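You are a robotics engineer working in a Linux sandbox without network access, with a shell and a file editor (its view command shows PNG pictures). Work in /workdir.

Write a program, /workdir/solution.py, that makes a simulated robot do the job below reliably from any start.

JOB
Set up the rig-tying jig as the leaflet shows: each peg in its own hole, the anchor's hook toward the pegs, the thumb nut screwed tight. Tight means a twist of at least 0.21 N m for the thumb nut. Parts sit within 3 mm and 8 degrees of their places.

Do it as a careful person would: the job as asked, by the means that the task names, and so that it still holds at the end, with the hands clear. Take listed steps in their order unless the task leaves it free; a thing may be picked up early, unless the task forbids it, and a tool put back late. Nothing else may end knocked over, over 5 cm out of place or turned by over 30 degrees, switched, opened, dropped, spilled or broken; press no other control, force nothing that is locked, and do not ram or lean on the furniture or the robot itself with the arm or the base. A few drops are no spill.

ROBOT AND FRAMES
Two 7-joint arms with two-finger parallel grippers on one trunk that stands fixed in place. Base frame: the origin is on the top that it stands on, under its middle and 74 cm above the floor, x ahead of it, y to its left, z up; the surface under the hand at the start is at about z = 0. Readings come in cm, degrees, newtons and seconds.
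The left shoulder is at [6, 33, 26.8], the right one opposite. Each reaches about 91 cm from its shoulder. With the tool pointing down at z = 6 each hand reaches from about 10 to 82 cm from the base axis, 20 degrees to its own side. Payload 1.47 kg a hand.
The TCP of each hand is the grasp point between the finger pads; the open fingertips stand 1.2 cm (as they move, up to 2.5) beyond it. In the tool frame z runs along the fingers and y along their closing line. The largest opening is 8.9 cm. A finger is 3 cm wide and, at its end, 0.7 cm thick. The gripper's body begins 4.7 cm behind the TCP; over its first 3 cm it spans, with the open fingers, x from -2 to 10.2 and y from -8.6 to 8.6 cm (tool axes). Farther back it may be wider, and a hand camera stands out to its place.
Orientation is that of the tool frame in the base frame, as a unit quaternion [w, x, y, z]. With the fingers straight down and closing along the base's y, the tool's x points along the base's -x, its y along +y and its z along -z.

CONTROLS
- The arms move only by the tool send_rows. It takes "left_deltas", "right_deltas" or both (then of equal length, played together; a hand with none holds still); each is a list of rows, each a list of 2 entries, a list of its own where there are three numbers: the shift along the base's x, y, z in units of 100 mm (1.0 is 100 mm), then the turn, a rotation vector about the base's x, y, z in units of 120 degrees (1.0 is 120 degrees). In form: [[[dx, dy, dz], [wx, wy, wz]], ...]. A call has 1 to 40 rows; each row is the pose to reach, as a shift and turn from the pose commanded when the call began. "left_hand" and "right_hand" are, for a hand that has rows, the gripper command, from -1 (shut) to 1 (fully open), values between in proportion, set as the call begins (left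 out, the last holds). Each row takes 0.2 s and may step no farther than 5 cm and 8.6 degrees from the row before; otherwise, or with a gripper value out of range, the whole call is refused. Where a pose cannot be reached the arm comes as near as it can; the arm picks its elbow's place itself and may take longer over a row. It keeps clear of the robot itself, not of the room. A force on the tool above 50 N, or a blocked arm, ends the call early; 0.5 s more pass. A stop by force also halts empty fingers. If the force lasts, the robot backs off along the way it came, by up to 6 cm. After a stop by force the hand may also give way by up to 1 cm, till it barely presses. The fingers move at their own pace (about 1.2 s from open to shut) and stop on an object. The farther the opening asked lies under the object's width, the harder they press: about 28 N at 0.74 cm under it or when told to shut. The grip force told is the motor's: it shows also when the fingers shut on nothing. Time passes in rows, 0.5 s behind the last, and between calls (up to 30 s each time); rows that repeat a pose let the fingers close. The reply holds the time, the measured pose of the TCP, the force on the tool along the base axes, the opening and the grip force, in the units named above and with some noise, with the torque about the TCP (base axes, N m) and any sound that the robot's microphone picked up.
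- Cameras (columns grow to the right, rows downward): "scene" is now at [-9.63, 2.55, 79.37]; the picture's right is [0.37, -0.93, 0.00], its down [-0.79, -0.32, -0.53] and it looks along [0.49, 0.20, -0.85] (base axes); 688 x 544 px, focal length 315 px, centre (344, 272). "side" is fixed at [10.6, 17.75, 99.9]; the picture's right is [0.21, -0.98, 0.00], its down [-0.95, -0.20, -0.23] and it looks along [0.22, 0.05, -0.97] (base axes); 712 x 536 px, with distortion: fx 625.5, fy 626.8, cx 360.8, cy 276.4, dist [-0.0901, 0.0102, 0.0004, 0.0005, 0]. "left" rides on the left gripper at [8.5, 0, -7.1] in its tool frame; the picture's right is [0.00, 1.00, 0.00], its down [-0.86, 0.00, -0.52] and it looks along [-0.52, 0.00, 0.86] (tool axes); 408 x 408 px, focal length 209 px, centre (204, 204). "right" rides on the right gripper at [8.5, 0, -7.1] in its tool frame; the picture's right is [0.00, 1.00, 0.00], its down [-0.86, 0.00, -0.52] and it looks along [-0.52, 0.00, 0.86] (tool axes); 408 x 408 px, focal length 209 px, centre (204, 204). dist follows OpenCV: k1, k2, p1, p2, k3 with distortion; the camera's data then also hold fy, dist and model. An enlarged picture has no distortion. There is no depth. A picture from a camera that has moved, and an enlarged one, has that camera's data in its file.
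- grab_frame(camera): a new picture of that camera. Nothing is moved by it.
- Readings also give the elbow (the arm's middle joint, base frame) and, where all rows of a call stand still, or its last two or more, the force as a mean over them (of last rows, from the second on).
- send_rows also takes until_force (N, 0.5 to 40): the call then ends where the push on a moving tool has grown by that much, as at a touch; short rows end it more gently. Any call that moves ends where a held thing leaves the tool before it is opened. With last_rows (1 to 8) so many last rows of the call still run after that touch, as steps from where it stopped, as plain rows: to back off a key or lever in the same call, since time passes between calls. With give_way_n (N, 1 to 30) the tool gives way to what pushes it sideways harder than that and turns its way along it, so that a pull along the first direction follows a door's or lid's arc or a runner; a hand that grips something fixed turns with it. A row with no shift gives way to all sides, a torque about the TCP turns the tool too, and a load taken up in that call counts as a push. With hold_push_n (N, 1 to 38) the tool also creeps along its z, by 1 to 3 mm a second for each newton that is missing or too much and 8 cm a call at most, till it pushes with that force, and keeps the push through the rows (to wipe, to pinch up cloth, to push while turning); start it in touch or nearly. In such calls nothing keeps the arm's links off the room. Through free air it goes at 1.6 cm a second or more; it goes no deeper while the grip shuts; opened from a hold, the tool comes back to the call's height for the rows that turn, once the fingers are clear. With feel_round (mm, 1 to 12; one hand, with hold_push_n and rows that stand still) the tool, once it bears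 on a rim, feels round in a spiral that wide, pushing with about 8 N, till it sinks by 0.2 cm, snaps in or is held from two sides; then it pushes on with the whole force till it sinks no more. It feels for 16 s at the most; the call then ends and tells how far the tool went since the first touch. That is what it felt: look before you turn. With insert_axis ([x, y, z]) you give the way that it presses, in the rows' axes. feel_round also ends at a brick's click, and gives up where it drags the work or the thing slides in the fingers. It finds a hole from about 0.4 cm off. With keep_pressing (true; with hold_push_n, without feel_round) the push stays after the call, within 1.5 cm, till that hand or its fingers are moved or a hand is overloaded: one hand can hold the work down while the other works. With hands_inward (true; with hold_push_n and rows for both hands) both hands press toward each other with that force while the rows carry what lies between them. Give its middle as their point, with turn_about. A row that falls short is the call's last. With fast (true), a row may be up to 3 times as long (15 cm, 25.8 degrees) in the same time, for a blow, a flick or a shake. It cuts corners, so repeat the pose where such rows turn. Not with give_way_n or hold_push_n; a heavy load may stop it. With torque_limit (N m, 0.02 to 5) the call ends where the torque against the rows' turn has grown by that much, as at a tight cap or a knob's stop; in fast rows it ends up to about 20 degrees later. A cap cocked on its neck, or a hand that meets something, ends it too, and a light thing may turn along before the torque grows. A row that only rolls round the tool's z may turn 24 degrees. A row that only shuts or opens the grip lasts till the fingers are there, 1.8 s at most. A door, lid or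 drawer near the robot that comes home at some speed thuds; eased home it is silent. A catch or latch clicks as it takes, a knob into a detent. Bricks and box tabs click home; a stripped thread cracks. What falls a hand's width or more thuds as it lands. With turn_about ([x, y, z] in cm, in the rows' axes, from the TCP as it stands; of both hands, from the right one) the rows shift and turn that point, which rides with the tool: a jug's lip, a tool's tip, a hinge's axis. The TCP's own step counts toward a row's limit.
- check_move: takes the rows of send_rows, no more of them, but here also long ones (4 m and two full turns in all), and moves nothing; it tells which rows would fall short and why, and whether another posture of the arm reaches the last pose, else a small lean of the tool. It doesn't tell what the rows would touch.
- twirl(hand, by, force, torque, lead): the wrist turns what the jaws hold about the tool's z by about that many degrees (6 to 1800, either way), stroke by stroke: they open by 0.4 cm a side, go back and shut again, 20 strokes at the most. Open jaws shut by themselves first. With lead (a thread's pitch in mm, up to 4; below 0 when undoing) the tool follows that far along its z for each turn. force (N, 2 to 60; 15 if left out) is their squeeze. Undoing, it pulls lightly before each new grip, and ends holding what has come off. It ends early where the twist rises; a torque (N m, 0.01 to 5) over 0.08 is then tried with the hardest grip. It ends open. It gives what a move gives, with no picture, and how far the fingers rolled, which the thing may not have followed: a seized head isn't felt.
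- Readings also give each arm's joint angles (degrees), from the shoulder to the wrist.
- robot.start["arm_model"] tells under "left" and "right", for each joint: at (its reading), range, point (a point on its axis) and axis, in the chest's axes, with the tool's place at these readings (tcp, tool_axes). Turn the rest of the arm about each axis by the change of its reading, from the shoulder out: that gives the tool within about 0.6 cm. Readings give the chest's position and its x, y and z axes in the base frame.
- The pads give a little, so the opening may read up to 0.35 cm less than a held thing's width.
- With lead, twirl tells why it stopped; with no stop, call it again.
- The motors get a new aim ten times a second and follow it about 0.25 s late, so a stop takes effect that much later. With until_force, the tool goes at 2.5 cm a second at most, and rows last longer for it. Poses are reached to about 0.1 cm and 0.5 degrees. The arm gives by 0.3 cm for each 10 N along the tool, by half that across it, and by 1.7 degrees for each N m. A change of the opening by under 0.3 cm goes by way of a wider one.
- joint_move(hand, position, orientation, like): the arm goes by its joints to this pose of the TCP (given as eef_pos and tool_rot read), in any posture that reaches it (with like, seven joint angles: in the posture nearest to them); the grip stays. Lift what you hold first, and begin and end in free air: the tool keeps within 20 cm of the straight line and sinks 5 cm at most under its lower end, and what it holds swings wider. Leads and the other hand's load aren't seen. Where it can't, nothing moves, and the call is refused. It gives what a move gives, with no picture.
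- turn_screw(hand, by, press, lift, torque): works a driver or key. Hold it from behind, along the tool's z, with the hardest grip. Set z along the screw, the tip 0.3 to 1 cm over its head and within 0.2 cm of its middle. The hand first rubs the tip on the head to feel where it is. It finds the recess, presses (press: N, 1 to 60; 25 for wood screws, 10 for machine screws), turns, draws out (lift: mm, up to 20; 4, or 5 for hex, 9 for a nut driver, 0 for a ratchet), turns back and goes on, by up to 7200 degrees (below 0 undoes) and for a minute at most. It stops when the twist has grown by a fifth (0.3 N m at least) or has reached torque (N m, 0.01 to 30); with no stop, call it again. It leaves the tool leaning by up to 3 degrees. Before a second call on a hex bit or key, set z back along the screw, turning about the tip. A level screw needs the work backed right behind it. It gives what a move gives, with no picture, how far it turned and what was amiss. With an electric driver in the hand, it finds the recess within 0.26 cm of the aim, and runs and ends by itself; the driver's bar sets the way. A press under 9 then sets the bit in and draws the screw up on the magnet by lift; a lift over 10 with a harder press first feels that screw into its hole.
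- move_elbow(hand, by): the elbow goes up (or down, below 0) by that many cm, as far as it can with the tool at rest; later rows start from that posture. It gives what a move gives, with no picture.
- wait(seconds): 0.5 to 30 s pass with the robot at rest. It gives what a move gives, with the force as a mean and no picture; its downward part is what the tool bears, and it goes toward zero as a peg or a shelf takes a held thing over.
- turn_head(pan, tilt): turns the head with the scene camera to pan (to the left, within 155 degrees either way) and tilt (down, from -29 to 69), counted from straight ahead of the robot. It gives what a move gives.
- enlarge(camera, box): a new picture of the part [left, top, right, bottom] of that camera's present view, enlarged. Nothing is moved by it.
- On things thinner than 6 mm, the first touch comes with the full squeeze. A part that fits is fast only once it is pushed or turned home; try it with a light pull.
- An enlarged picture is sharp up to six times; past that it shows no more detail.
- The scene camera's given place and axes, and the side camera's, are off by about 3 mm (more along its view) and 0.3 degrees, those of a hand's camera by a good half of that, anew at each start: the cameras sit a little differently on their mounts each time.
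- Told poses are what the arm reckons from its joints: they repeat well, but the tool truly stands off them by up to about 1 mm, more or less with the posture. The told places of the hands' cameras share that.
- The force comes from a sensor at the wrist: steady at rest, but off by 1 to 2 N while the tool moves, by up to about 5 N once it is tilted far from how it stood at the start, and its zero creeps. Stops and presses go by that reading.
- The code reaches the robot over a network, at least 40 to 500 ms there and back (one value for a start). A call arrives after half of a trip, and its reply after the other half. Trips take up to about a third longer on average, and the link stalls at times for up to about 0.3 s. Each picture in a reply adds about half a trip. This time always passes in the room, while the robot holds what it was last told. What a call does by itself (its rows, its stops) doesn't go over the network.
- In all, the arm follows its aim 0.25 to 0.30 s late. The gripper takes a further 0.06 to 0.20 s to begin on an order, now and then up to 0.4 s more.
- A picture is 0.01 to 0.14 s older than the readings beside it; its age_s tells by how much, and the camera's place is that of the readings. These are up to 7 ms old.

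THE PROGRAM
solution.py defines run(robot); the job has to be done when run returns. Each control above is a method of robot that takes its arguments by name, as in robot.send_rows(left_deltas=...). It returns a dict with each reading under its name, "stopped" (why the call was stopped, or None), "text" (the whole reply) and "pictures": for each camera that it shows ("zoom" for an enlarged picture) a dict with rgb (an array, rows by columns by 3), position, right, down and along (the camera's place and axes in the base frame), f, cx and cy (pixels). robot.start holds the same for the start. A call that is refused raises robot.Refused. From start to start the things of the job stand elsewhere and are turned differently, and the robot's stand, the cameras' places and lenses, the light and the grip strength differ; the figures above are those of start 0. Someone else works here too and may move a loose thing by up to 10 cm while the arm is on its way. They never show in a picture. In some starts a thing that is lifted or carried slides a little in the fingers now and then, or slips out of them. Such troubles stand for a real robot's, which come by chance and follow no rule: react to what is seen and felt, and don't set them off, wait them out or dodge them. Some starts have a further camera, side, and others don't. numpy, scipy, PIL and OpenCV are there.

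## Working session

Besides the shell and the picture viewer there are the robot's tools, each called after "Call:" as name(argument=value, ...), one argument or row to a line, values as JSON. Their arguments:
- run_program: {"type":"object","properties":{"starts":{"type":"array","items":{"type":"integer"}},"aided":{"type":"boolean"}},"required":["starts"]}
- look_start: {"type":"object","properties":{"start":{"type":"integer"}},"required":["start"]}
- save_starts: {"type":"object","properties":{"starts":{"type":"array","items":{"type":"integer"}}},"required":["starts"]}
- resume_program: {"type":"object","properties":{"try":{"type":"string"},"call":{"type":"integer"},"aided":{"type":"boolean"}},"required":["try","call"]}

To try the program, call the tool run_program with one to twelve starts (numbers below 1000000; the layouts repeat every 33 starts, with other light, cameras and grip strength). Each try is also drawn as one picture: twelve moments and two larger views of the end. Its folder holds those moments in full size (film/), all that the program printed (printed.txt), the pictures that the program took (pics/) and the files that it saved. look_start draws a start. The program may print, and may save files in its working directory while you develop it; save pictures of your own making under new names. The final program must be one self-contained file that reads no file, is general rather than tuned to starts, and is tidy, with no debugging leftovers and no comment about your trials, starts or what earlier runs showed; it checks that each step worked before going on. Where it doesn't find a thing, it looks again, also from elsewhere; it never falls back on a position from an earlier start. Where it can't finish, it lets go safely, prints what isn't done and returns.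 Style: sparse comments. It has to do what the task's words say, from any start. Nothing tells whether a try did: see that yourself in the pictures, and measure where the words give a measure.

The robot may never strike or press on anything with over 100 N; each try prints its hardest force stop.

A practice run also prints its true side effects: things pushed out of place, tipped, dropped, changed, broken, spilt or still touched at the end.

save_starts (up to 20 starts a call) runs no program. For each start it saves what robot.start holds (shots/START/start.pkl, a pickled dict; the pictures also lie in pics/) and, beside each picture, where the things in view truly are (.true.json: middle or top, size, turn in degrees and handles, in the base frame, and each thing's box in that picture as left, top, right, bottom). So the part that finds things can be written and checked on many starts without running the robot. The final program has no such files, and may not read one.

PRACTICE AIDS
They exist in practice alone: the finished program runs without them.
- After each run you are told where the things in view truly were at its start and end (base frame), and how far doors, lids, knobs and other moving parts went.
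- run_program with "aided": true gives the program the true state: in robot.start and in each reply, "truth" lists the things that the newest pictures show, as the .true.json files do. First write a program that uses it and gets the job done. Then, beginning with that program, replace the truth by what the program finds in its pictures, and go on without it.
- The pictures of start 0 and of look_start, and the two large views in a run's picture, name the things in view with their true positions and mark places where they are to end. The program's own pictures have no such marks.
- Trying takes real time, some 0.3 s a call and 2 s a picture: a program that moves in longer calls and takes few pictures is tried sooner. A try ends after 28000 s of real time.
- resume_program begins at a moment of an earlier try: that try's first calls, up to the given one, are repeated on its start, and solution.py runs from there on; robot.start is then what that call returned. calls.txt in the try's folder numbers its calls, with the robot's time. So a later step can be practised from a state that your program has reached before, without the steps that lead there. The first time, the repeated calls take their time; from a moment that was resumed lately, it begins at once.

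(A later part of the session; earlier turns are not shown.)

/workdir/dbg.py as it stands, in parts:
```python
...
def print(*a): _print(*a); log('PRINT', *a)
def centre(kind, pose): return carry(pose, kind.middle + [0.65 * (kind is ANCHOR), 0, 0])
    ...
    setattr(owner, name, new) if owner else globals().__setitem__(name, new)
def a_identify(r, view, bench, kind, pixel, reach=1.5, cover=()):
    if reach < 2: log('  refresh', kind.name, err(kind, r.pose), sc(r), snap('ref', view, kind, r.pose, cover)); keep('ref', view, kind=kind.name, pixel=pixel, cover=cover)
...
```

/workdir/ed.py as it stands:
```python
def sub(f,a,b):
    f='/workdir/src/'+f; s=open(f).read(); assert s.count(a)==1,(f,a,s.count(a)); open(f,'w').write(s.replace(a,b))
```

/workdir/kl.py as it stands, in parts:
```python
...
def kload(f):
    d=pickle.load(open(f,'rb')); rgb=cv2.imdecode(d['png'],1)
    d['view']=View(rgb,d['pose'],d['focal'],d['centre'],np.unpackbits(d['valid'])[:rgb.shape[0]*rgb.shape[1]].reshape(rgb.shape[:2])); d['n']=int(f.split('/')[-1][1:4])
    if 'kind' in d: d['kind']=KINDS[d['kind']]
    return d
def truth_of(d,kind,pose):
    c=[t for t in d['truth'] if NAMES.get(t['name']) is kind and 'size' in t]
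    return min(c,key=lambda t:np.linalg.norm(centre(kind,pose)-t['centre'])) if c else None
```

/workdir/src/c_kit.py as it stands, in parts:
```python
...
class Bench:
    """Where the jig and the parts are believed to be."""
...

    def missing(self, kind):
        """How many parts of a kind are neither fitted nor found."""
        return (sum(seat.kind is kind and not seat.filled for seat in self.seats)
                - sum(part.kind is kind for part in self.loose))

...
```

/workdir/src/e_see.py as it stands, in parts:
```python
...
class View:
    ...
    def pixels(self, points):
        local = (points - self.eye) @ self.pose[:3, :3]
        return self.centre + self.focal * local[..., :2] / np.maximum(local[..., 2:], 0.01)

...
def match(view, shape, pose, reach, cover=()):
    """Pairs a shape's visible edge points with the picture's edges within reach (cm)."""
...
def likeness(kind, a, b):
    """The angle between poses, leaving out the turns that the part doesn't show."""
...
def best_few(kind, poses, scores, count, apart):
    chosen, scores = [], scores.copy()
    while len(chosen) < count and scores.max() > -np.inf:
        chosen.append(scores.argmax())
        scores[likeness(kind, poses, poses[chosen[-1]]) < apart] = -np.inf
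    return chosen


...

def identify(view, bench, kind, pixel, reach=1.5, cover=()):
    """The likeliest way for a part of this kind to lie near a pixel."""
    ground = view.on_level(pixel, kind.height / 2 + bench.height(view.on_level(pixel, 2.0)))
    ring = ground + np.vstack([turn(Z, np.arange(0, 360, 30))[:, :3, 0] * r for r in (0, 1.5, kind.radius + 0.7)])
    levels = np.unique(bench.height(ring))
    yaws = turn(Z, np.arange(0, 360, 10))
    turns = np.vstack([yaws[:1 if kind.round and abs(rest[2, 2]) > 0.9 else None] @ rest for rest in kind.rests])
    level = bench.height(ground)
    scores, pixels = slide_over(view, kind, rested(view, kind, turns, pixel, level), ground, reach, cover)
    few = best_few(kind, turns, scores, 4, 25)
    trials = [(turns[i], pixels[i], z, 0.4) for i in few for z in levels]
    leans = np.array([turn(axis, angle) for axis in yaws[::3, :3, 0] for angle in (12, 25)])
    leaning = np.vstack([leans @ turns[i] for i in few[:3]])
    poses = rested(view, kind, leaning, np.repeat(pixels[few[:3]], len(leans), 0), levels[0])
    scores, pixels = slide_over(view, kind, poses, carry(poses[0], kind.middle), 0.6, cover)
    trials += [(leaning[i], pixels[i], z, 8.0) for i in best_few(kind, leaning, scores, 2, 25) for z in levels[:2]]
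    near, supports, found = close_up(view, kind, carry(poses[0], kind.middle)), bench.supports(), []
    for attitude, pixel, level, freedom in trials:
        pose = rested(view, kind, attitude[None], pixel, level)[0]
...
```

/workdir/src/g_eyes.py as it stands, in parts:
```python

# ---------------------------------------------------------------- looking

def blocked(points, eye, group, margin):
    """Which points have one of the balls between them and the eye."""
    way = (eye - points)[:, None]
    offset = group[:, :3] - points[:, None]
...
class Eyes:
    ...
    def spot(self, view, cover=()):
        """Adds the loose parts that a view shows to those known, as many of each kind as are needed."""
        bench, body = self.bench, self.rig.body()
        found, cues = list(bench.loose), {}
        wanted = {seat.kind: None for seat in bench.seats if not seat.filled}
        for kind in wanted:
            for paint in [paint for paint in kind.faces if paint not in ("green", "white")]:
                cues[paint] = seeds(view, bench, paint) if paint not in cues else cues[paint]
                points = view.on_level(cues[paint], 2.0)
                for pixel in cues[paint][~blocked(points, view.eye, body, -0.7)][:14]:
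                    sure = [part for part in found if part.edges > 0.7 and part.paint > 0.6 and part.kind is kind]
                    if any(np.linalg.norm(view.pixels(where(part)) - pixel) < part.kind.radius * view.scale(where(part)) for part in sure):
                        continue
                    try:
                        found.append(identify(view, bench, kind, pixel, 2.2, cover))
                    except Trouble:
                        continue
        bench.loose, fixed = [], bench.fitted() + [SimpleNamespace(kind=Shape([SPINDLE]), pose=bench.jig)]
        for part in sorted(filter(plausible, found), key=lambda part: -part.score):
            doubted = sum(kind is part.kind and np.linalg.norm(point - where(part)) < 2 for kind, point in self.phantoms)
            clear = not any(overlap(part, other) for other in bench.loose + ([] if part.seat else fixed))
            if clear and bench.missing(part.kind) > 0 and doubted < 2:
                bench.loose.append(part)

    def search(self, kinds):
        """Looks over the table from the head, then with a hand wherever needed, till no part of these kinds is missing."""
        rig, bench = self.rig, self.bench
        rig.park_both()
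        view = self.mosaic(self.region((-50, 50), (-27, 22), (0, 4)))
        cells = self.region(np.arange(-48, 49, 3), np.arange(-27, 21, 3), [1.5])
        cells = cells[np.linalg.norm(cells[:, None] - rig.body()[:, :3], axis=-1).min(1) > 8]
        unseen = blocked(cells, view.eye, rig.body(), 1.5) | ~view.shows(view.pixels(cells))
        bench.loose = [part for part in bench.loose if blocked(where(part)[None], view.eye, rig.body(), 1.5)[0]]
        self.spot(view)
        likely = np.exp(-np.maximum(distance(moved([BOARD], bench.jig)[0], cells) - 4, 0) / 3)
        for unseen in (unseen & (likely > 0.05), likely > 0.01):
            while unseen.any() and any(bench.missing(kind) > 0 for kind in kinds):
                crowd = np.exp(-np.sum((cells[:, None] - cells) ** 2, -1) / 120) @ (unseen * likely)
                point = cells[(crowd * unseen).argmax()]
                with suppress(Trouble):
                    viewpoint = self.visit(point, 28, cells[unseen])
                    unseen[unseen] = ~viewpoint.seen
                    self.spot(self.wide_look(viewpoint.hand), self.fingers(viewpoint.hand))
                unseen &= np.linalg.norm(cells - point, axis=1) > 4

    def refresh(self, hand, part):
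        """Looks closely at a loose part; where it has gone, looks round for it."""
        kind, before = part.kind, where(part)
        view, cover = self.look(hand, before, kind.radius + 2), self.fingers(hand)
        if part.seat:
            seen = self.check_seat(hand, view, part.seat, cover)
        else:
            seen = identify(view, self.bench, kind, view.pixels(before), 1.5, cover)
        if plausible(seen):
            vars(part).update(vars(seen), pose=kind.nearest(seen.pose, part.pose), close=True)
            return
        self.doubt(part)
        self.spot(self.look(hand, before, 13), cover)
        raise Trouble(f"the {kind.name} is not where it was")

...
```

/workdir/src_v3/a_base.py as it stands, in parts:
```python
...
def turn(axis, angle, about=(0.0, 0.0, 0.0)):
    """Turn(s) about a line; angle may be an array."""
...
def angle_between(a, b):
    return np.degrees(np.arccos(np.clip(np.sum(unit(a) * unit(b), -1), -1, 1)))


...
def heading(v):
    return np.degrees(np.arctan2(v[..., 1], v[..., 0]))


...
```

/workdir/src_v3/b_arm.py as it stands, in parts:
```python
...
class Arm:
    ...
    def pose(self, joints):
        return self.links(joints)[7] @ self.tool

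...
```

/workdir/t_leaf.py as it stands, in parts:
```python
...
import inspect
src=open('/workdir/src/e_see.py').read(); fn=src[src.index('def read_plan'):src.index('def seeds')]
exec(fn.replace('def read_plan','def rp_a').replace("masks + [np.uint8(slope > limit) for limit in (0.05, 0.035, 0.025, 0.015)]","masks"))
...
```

View /workdir/v/a.png

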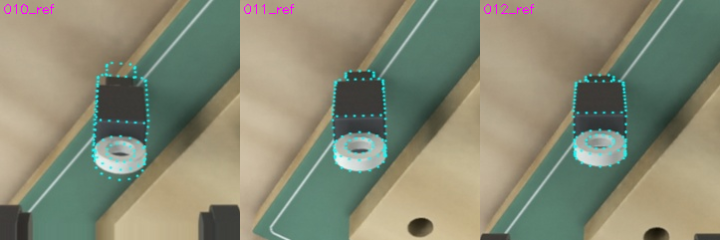

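```bash
cd /workdir && python - <<'E'
from ed import sub
sub('e_see.py','''def identify(view, bench, kind, pixel, reach=1.5, cover=()):
    """The likeliest way for a part of this kind to lie near a pixel."""''','''def identify(view, bench, kind, pixel, reach, cover, believed=()):
    """The likeliest way for a part of this kind to lie near a pixel; the believed poses are always among those tried."""''')
sub('e_see.py',"few = best_few(kind, turns, scores, 4, 25)\n","few = best_few(kind, turns, scores, 4, 25) + [likeness(kind, turns, pose).argmin() for pose in believed]\n")
sub('g_eyes.py',"view.pixels(before), 1.5, cover)","view.pixels(before), 1.5, cover, [part.pose])")
E
sed -i 's/def a_identify(r, view, bench, kind, pixel, reach=1.5, cover=()):/def a_identify(r, view, bench, kind, pixel, reach, cover, believed=()):/' dbg.py; python build.py dbg.py; python - <<'E'
exec(open('/workdir/kl.py').read())
d=kload('/workdir/runs/020_start47/k010_ref.pkl'); b=Bench(); b.jig=d['jig']; k=d['kind']
r=identify(d['view'],b,k,d['pixel'],1.5,d['cover'],[turn(Z,37)]); t=truth_of(d,k,r.pose)
print(angle_between(r.pose[:3,2],Z),heading(r.pose[:3,0]),r.score,r.edges,centre(k,r.pose)-t['centre'])
E
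cat vt.py | head -20; cat mk_probe2.py | head -30; W=190 ./lg.sh 020_start7 45 200 | head -70
```

```text
9.976947838899367 32.61683033918575 9.239376403346911 0.5509015414251776 [ 0.08  0.03 -0.02]
import os; os.environ['OPENBLAS_NUM_THREADS']='1'
import time,glob
exec(''.join(open(f).read() for f in sorted(glob.glob('/workdir/src/*.py'))))
import ds
np.set_printoptions(precision=2,suppress=True,linewidth=170)
NAMES={'hook anchor':ANCHOR,'line guide':GUIDE,'felt pad':FELT,'brake disc':DISC,'leader spool':SPOOL,'thumb nut':NUT,'red peg':PEGS['red'],'blue peg':PEGS['blue'],'yellow peg':PEGS['yellow']}
def centre(kind,pose): return carry(pose,kind.middle+[0.65*(kind is ANCHOR),0,0])
def draw(view,shape,pose,cover=(),point=None,reach=None,px=240):
    if reach is None: reach=shape.radius+.8; point=carry(pose,shape.middle)
    v=view.around(point,reach,px/2/reach); im=(255*(v.rgb/255.)**.75).astype('u1')
    _,p,n,l=shape.outline(pose,v,cover)
    for q in p[l>0.02]: cv2.circle(im,(int(q[0]*8),int(q[1]*8)),5,(0,255,255),-1,cv2.LINE_AA,3)
    return im
def mosaic(d):
    T=[o['pic'] for o in d['shots'] if o['tag']=='tile']; base=View.of([o['pic'] for o in d['shots'] if o['tag']=='scene'][-1]); z=5
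    big=View(np.zeros((544*z,688*z,3),'u1'),base.pose,base.focal*z,(base.centre+.5)*z-.5,np.zeros((544*z,688*z),'u1'))
    for p in T:
        v=View.of(p); W=big.lens@big.pose[:3,:3].T@v.pose[:3,:3]@inverse(v.lens)
        m=cv2.warpPerspective(v.valid,W,tuple(big.size),flags=0); big.rgb[m>0]=cv2.warpPerspective(v.rgb,W,tuple(big.size),borderMode=1)[m>0]; big.valid|=m
    x,y,w,h=cv2.boundingRect(big.valid)
import pickle,sys,json,numpy as np,glob
s=pickle.load(open('shots/%s/start.pkl'%sys.argv[1],'rb'))
S={'arm_model':s['arm_model'],'chest position':list(map(float,s['chest position']))}
src=''.join(open(f).read() for f in sorted(glob.glob('src/*.py')))
open('solution.py','w').write(src+'\nSTART='+repr(json.loads(json.dumps(S,default=lambda a:np.asarray(a).tolist())))+'\n'+''.join(open(f).read() for f in sys.argv[2:]))
 48 98 FILL anchor 0
 58 98 spot 9.9s #1 eye [-10.33 -3.98 80.05] missing ['red peg']
 63 125 spot 9.4s #2 eye [33.54 22.8 25.39] missing []
 63 125 plan 1s anchor None
 63 125 plan 4s anchor stopover None
 63 125 plan 3s anchor stopover SLACK None
 68 155 refresh anchor at [ -0.62 -33.38 1.74] tilt 44 yaw -35 sc 0.7 e 0.26 p 0.55 #3
 69 155 spot 1.0s #4 eye [-15.07 -24.23 17.17] missing ['anchor']
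 69 155 PRINT Trying again: the anchor is not where it was.
 69 155 FILL anchor 1
 76 173 check anchor home False lift 0.60 at [29.52 28.73 4.71] tilt 0 yaw 180 sc -3.1 e 0.20 p 0.21 #5
 90 184 spot 9.6s #6 eye [-10.33 -3.98 80.05] missing []
 90 184 plan 1s anchor None
 90 184 plan 4s anchor stopover None
 90 184 plan 4s anchor stopover SLACK None
 96 219 refresh anchor at [ -0.61 -33.37 1.75] tilt 44 yaw -34 sc 0.7 e 0.27 p 0.55 #7
 97 219 spot 1.1s #8 eye [-15.06 -24.19 17.14] missing ['anchor']
 97 219 PRINT Trying again: the anchor is not where it was.
 97 219 FILL anchor 2
 102 232 check anchor home False lift 0.56 at [29.53 28.71 4.69] tilt 0 yaw 180 sc -2.5 e 0.23 p 0.22 #9
 117 242 spot 9.8s #10 eye [-10.33 -3.98 80.05] missing ['anchor']
 122 268 spot 10.6s #11 eye [33.55 22.83 25.38] missing []
 122 268 plan 1s anchor right cost 8.0 tilt 54 -> 30 w 2.0/3.6 aside 1.00 gc 1.9 gap 9.8 tcp [26.87 2.45 6.66] z1
 126 287 refresh anchor at [26.57 -1.42 4.28] tilt 86 yaw -99 sc 0.6 e 0.33 p 0.00 #12
 127 287 spot 13.4s #13 eye [26.06 13.05 12. ] missing []
 127 287 PRINT Trying again: the anchor is not where it was.
 127 287 FILL anchor 3
 127 287 plan 4s anchor None
 127 287 plan 6s anchor stopover None
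 127 287 plan 6s anchor stopover SLACK None
 130 322 refresh anchor at [ 6.18 -1.25 1.16] tilt 58 yaw 90 sc 4.3 e 0.43 p 0.56 #14
 131 322 spot 4.5s #15 eye [ 7.21 -0.78 21.81] missing ['anchor']
 131 322 PRINT Trying again: the anchor is not where it was.
 131 322 FILL anchor 4
 135 335 check anchor home False lift 0.51 at [30.85 28.72 4.66] tilt 0 yaw 0 sc -1.6 e 0.24 p 0.32 #16
 149 346 spot 10.1s #17 eye [-10.33 -3.98 80.05] missing ['anchor']
 153 371 spot 9.9s #18 eye [33.52 22.88 25.33] missing []
 153 371 plan 1s anchor right cost 8.0 tilt 54 -> 30 w 2.0/3.6 aside -1.00 gc 1.9 gap 9.8 tcp [26.85 2.87 6.65] z1
 157 389 refresh anchor at [26.4 -0.79 4.39] tilt 76 yaw 1 sc 2.0 e 0.40 p 0.47 #19
 158 389 spot 8.8s #20 eye [31.03 2.64 24.24] missing []
 158 389 PRINT Trying again: the anchor is not where it was.
 158 389 FILL anchor 5
 158 389 plan 3s anchor left cost 8.0 tilt 37 -> 45 w 2.0/3.6 aside 0.00 gc 0.7 gap 10.0 tcp [26.49 6.55 6.79] z1
 164 415 refresh anchor at [25.1 10.27 3.5 ] tilt 168 yaw 100 ERR [ 9.3 -35.63 1.3 ] (tilt 0 yaw 170.0) sc 0.4 e 0.40 p 0.10 #21
 165 415 spot 12.3s #22 eye [26.9 -4.19 14.75] missing ['anchor']
 165 415 PRINT Trying again: the anchor is not where it was.
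 165 415 FILL anchor 6
 168 434 check anchor home False lift 0.50 at [29.44 28.83 4.62] tilt 1 yaw 180 sc -0.4 e 0.31 p 0.32 #23
 181 442 spot 11.1s #24 eye [-10.33 -3.98 80.05] missing ['anchor']
 185 468 spot 10.8s #25 eye [33.54 22.84 25.35] missing ['anchor']
 194 497 spot 7.1s #26 eye [18.28 35.67 28.32] missing []
 194 497 plan 2s anchor left cost 3.8 tilt 0 -> 0 w 2.0/3.6 aside 0.00 gc 0.0 gap 4.2 tcp [16.36 45.86 4.54] z1
 199 515 refresh anchor at [15.72 45.99 2.14] tilt 0 yaw 170 ERR [-0.08 0.09 -0.06] (tilt 0 yaw 170.0) sc 12.4 e 0.71 p 0.92 #27
```

```bash
cd /workdir && grep -h "^.\{11\}    [a-z ]* at \[" runs/020*/log.txt runs/014*/log.txt | python -c "
import sys,re,collections,numpy as np
T=collections.defaultdict(list);F=collections.defaultdict(list)
for l in sys.stdin:
    k=re.search(r'    ([a-z ]*) at \[',l[11:]).group(1).strip().split()[-1]; sc=float(re.search(r'sc (\S+)',l).group(1)); m=re.search(r'ERR \[(.*?)\]',l)
    ok=m and np.linalg.norm([float(v) for v in m.group(1).split()])<2.5
    (T if ok else F)[k].append(sc)
for k in T: print(k,len(T[k]),'true low',sorted(T[k])[:10],'| false',sorted(F[k])[-12:])"
```

```text
Traceback (most recent call last):
  File "<string>", line 5, in <module>
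    k=re.search(r'    ([a-z ]*) at \[',l[11:]).group(1).strip().split()[-1]; sc=float(re.search(r'sc (\S+)',l).group(1)); m=re.search(r'ERR \[(.*?)\]',l)
                                                                                ~~~~~^^^^^^^^^^^^^^^^^^^^^^^^^^^^^^^^^^^
ValueError: could not convert string to float: 'at'
```

```bash
cd /workdir && cat > t_sc.py <<'E'
import sys,re,collections,numpy as np,glob
T=collections.defaultdict(list);F=collections.defaultdict(list)
for f in [g for a in sys.argv[1:] for g in glob.glob(f'/workdir/runs/{a}*/log.txt')]:
  for l in open(f):
    m=re.match(r'.{11}    ([a-z ]*) at \[',l)
    if not m: continue
    k=m.group(1).split()[-1]; sc=float(re.search(r' sc ([-\d.]+)',l).group(1)); m=re.search(r'ERR \[(.*?)\]',l)
    ok=m and np.linalg.norm([float(v) for v in m.group(1).split()])<2.5
    (T if ok else F)[k].append(sc)
for k in T: print(k,len(T[k]),'true low',sorted(T[k])[:10],'med',np.median(T[k]),'| false',sorted(F[k])[-12:])
E
python t_sc.py 020 014
```

```text
spool 32 true low [42.2, 42.3, 43.3, 44.3, 45.0, 45.4, 45.6, 45.7, 50.1, 50.5] med 52.599999999999994 | false []
pad 42 true low [16.8, 16.9, 17.1, 17.4, 17.4, 17.4, 17.4, 17.4, 17.4, 17.5] med 17.9 | false []
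guide 33 true low [5.7, 11.3, 12.7, 12.9, 15.8, 16.0, 16.2, 16.2, 16.4, 16.6] med 16.8 | false [3.4, 3.4, 4.8, 5.0, 5.2]
disc 58 true low [12.2, 12.2, 12.2, 12.2, 12.3, 12.3, 12.4, 12.4, 12.4, 12.4] med 13.350000000000001 | false []
peg 228 true low [5.4, 5.5, 6.2, 6.8, 6.8, 6.8, 6.8, 6.9, 6.9, 6.9] med 9.8 | false []
anchor 26 true low [6.8, 7.4, 7.9, 8.6, 8.6, 9.9, 10.0, 10.3, 10.8, 11.0] med 11.149999999999999 | false [3.1, 3.3, 3.3, 3.4, 3.4, 3.6, 3.9, 4.2, 4.5, 4.6, 6.2]
nut 56 true low [7.3, 7.6, 8.5, 10.2, 10.3, 10.5, 10.6, 10.7, 10.8, 10.8] med 11.3 | false [7.5]
```

```bash
cd /workdir && python - <<'E'
from ed import sub
sub('c_kit.py','''    def missing(self, kind):
        """How many parts of a kind are neither fitted nor found."""
        return (sum(seat.kind is kind and not seat.filled for seat in self.seats)
                - sum(part.kind is kind for part in self.loose))''','''    def missing(self, kind, least=0.0):
        """How many parts of a kind are neither fitted nor found with at least this score."""
        return (sum(seat.kind is kind and not seat.filled for seat in self.seats)
                - sum(part.kind is kind and part.score > least for part in self.loose))''')
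sub('g_eyes.py',"and doubted < 2:","and doubted < 1 + (part.score > SURE):")
sub('g_eyes.py',"""        for unseen in (unseen & (likely > 0.05), likely > 0.01):
            while unseen.any() and any(bench.missing(kind) > 0 for kind in kinds):""","""        for unseen, least in ((unseen & (likely > 0.05), SURE), (likely > 0.01, 0.0)):
            while unseen.any() and any(bench.missing(kind, least) > 0 for kind in kinds):""")
sub('g_eyes.py',"""# ---------------------------------------------------------------- looking
""","""# ---------------------------------------------------------------- looking

SURE = 6.5

""")
E
python build.py dbg.py; python -m pyflakes solution.py 2>&1 | head; cp -r src src_v4
```

```text
python3.13: No module named pyflakes
```

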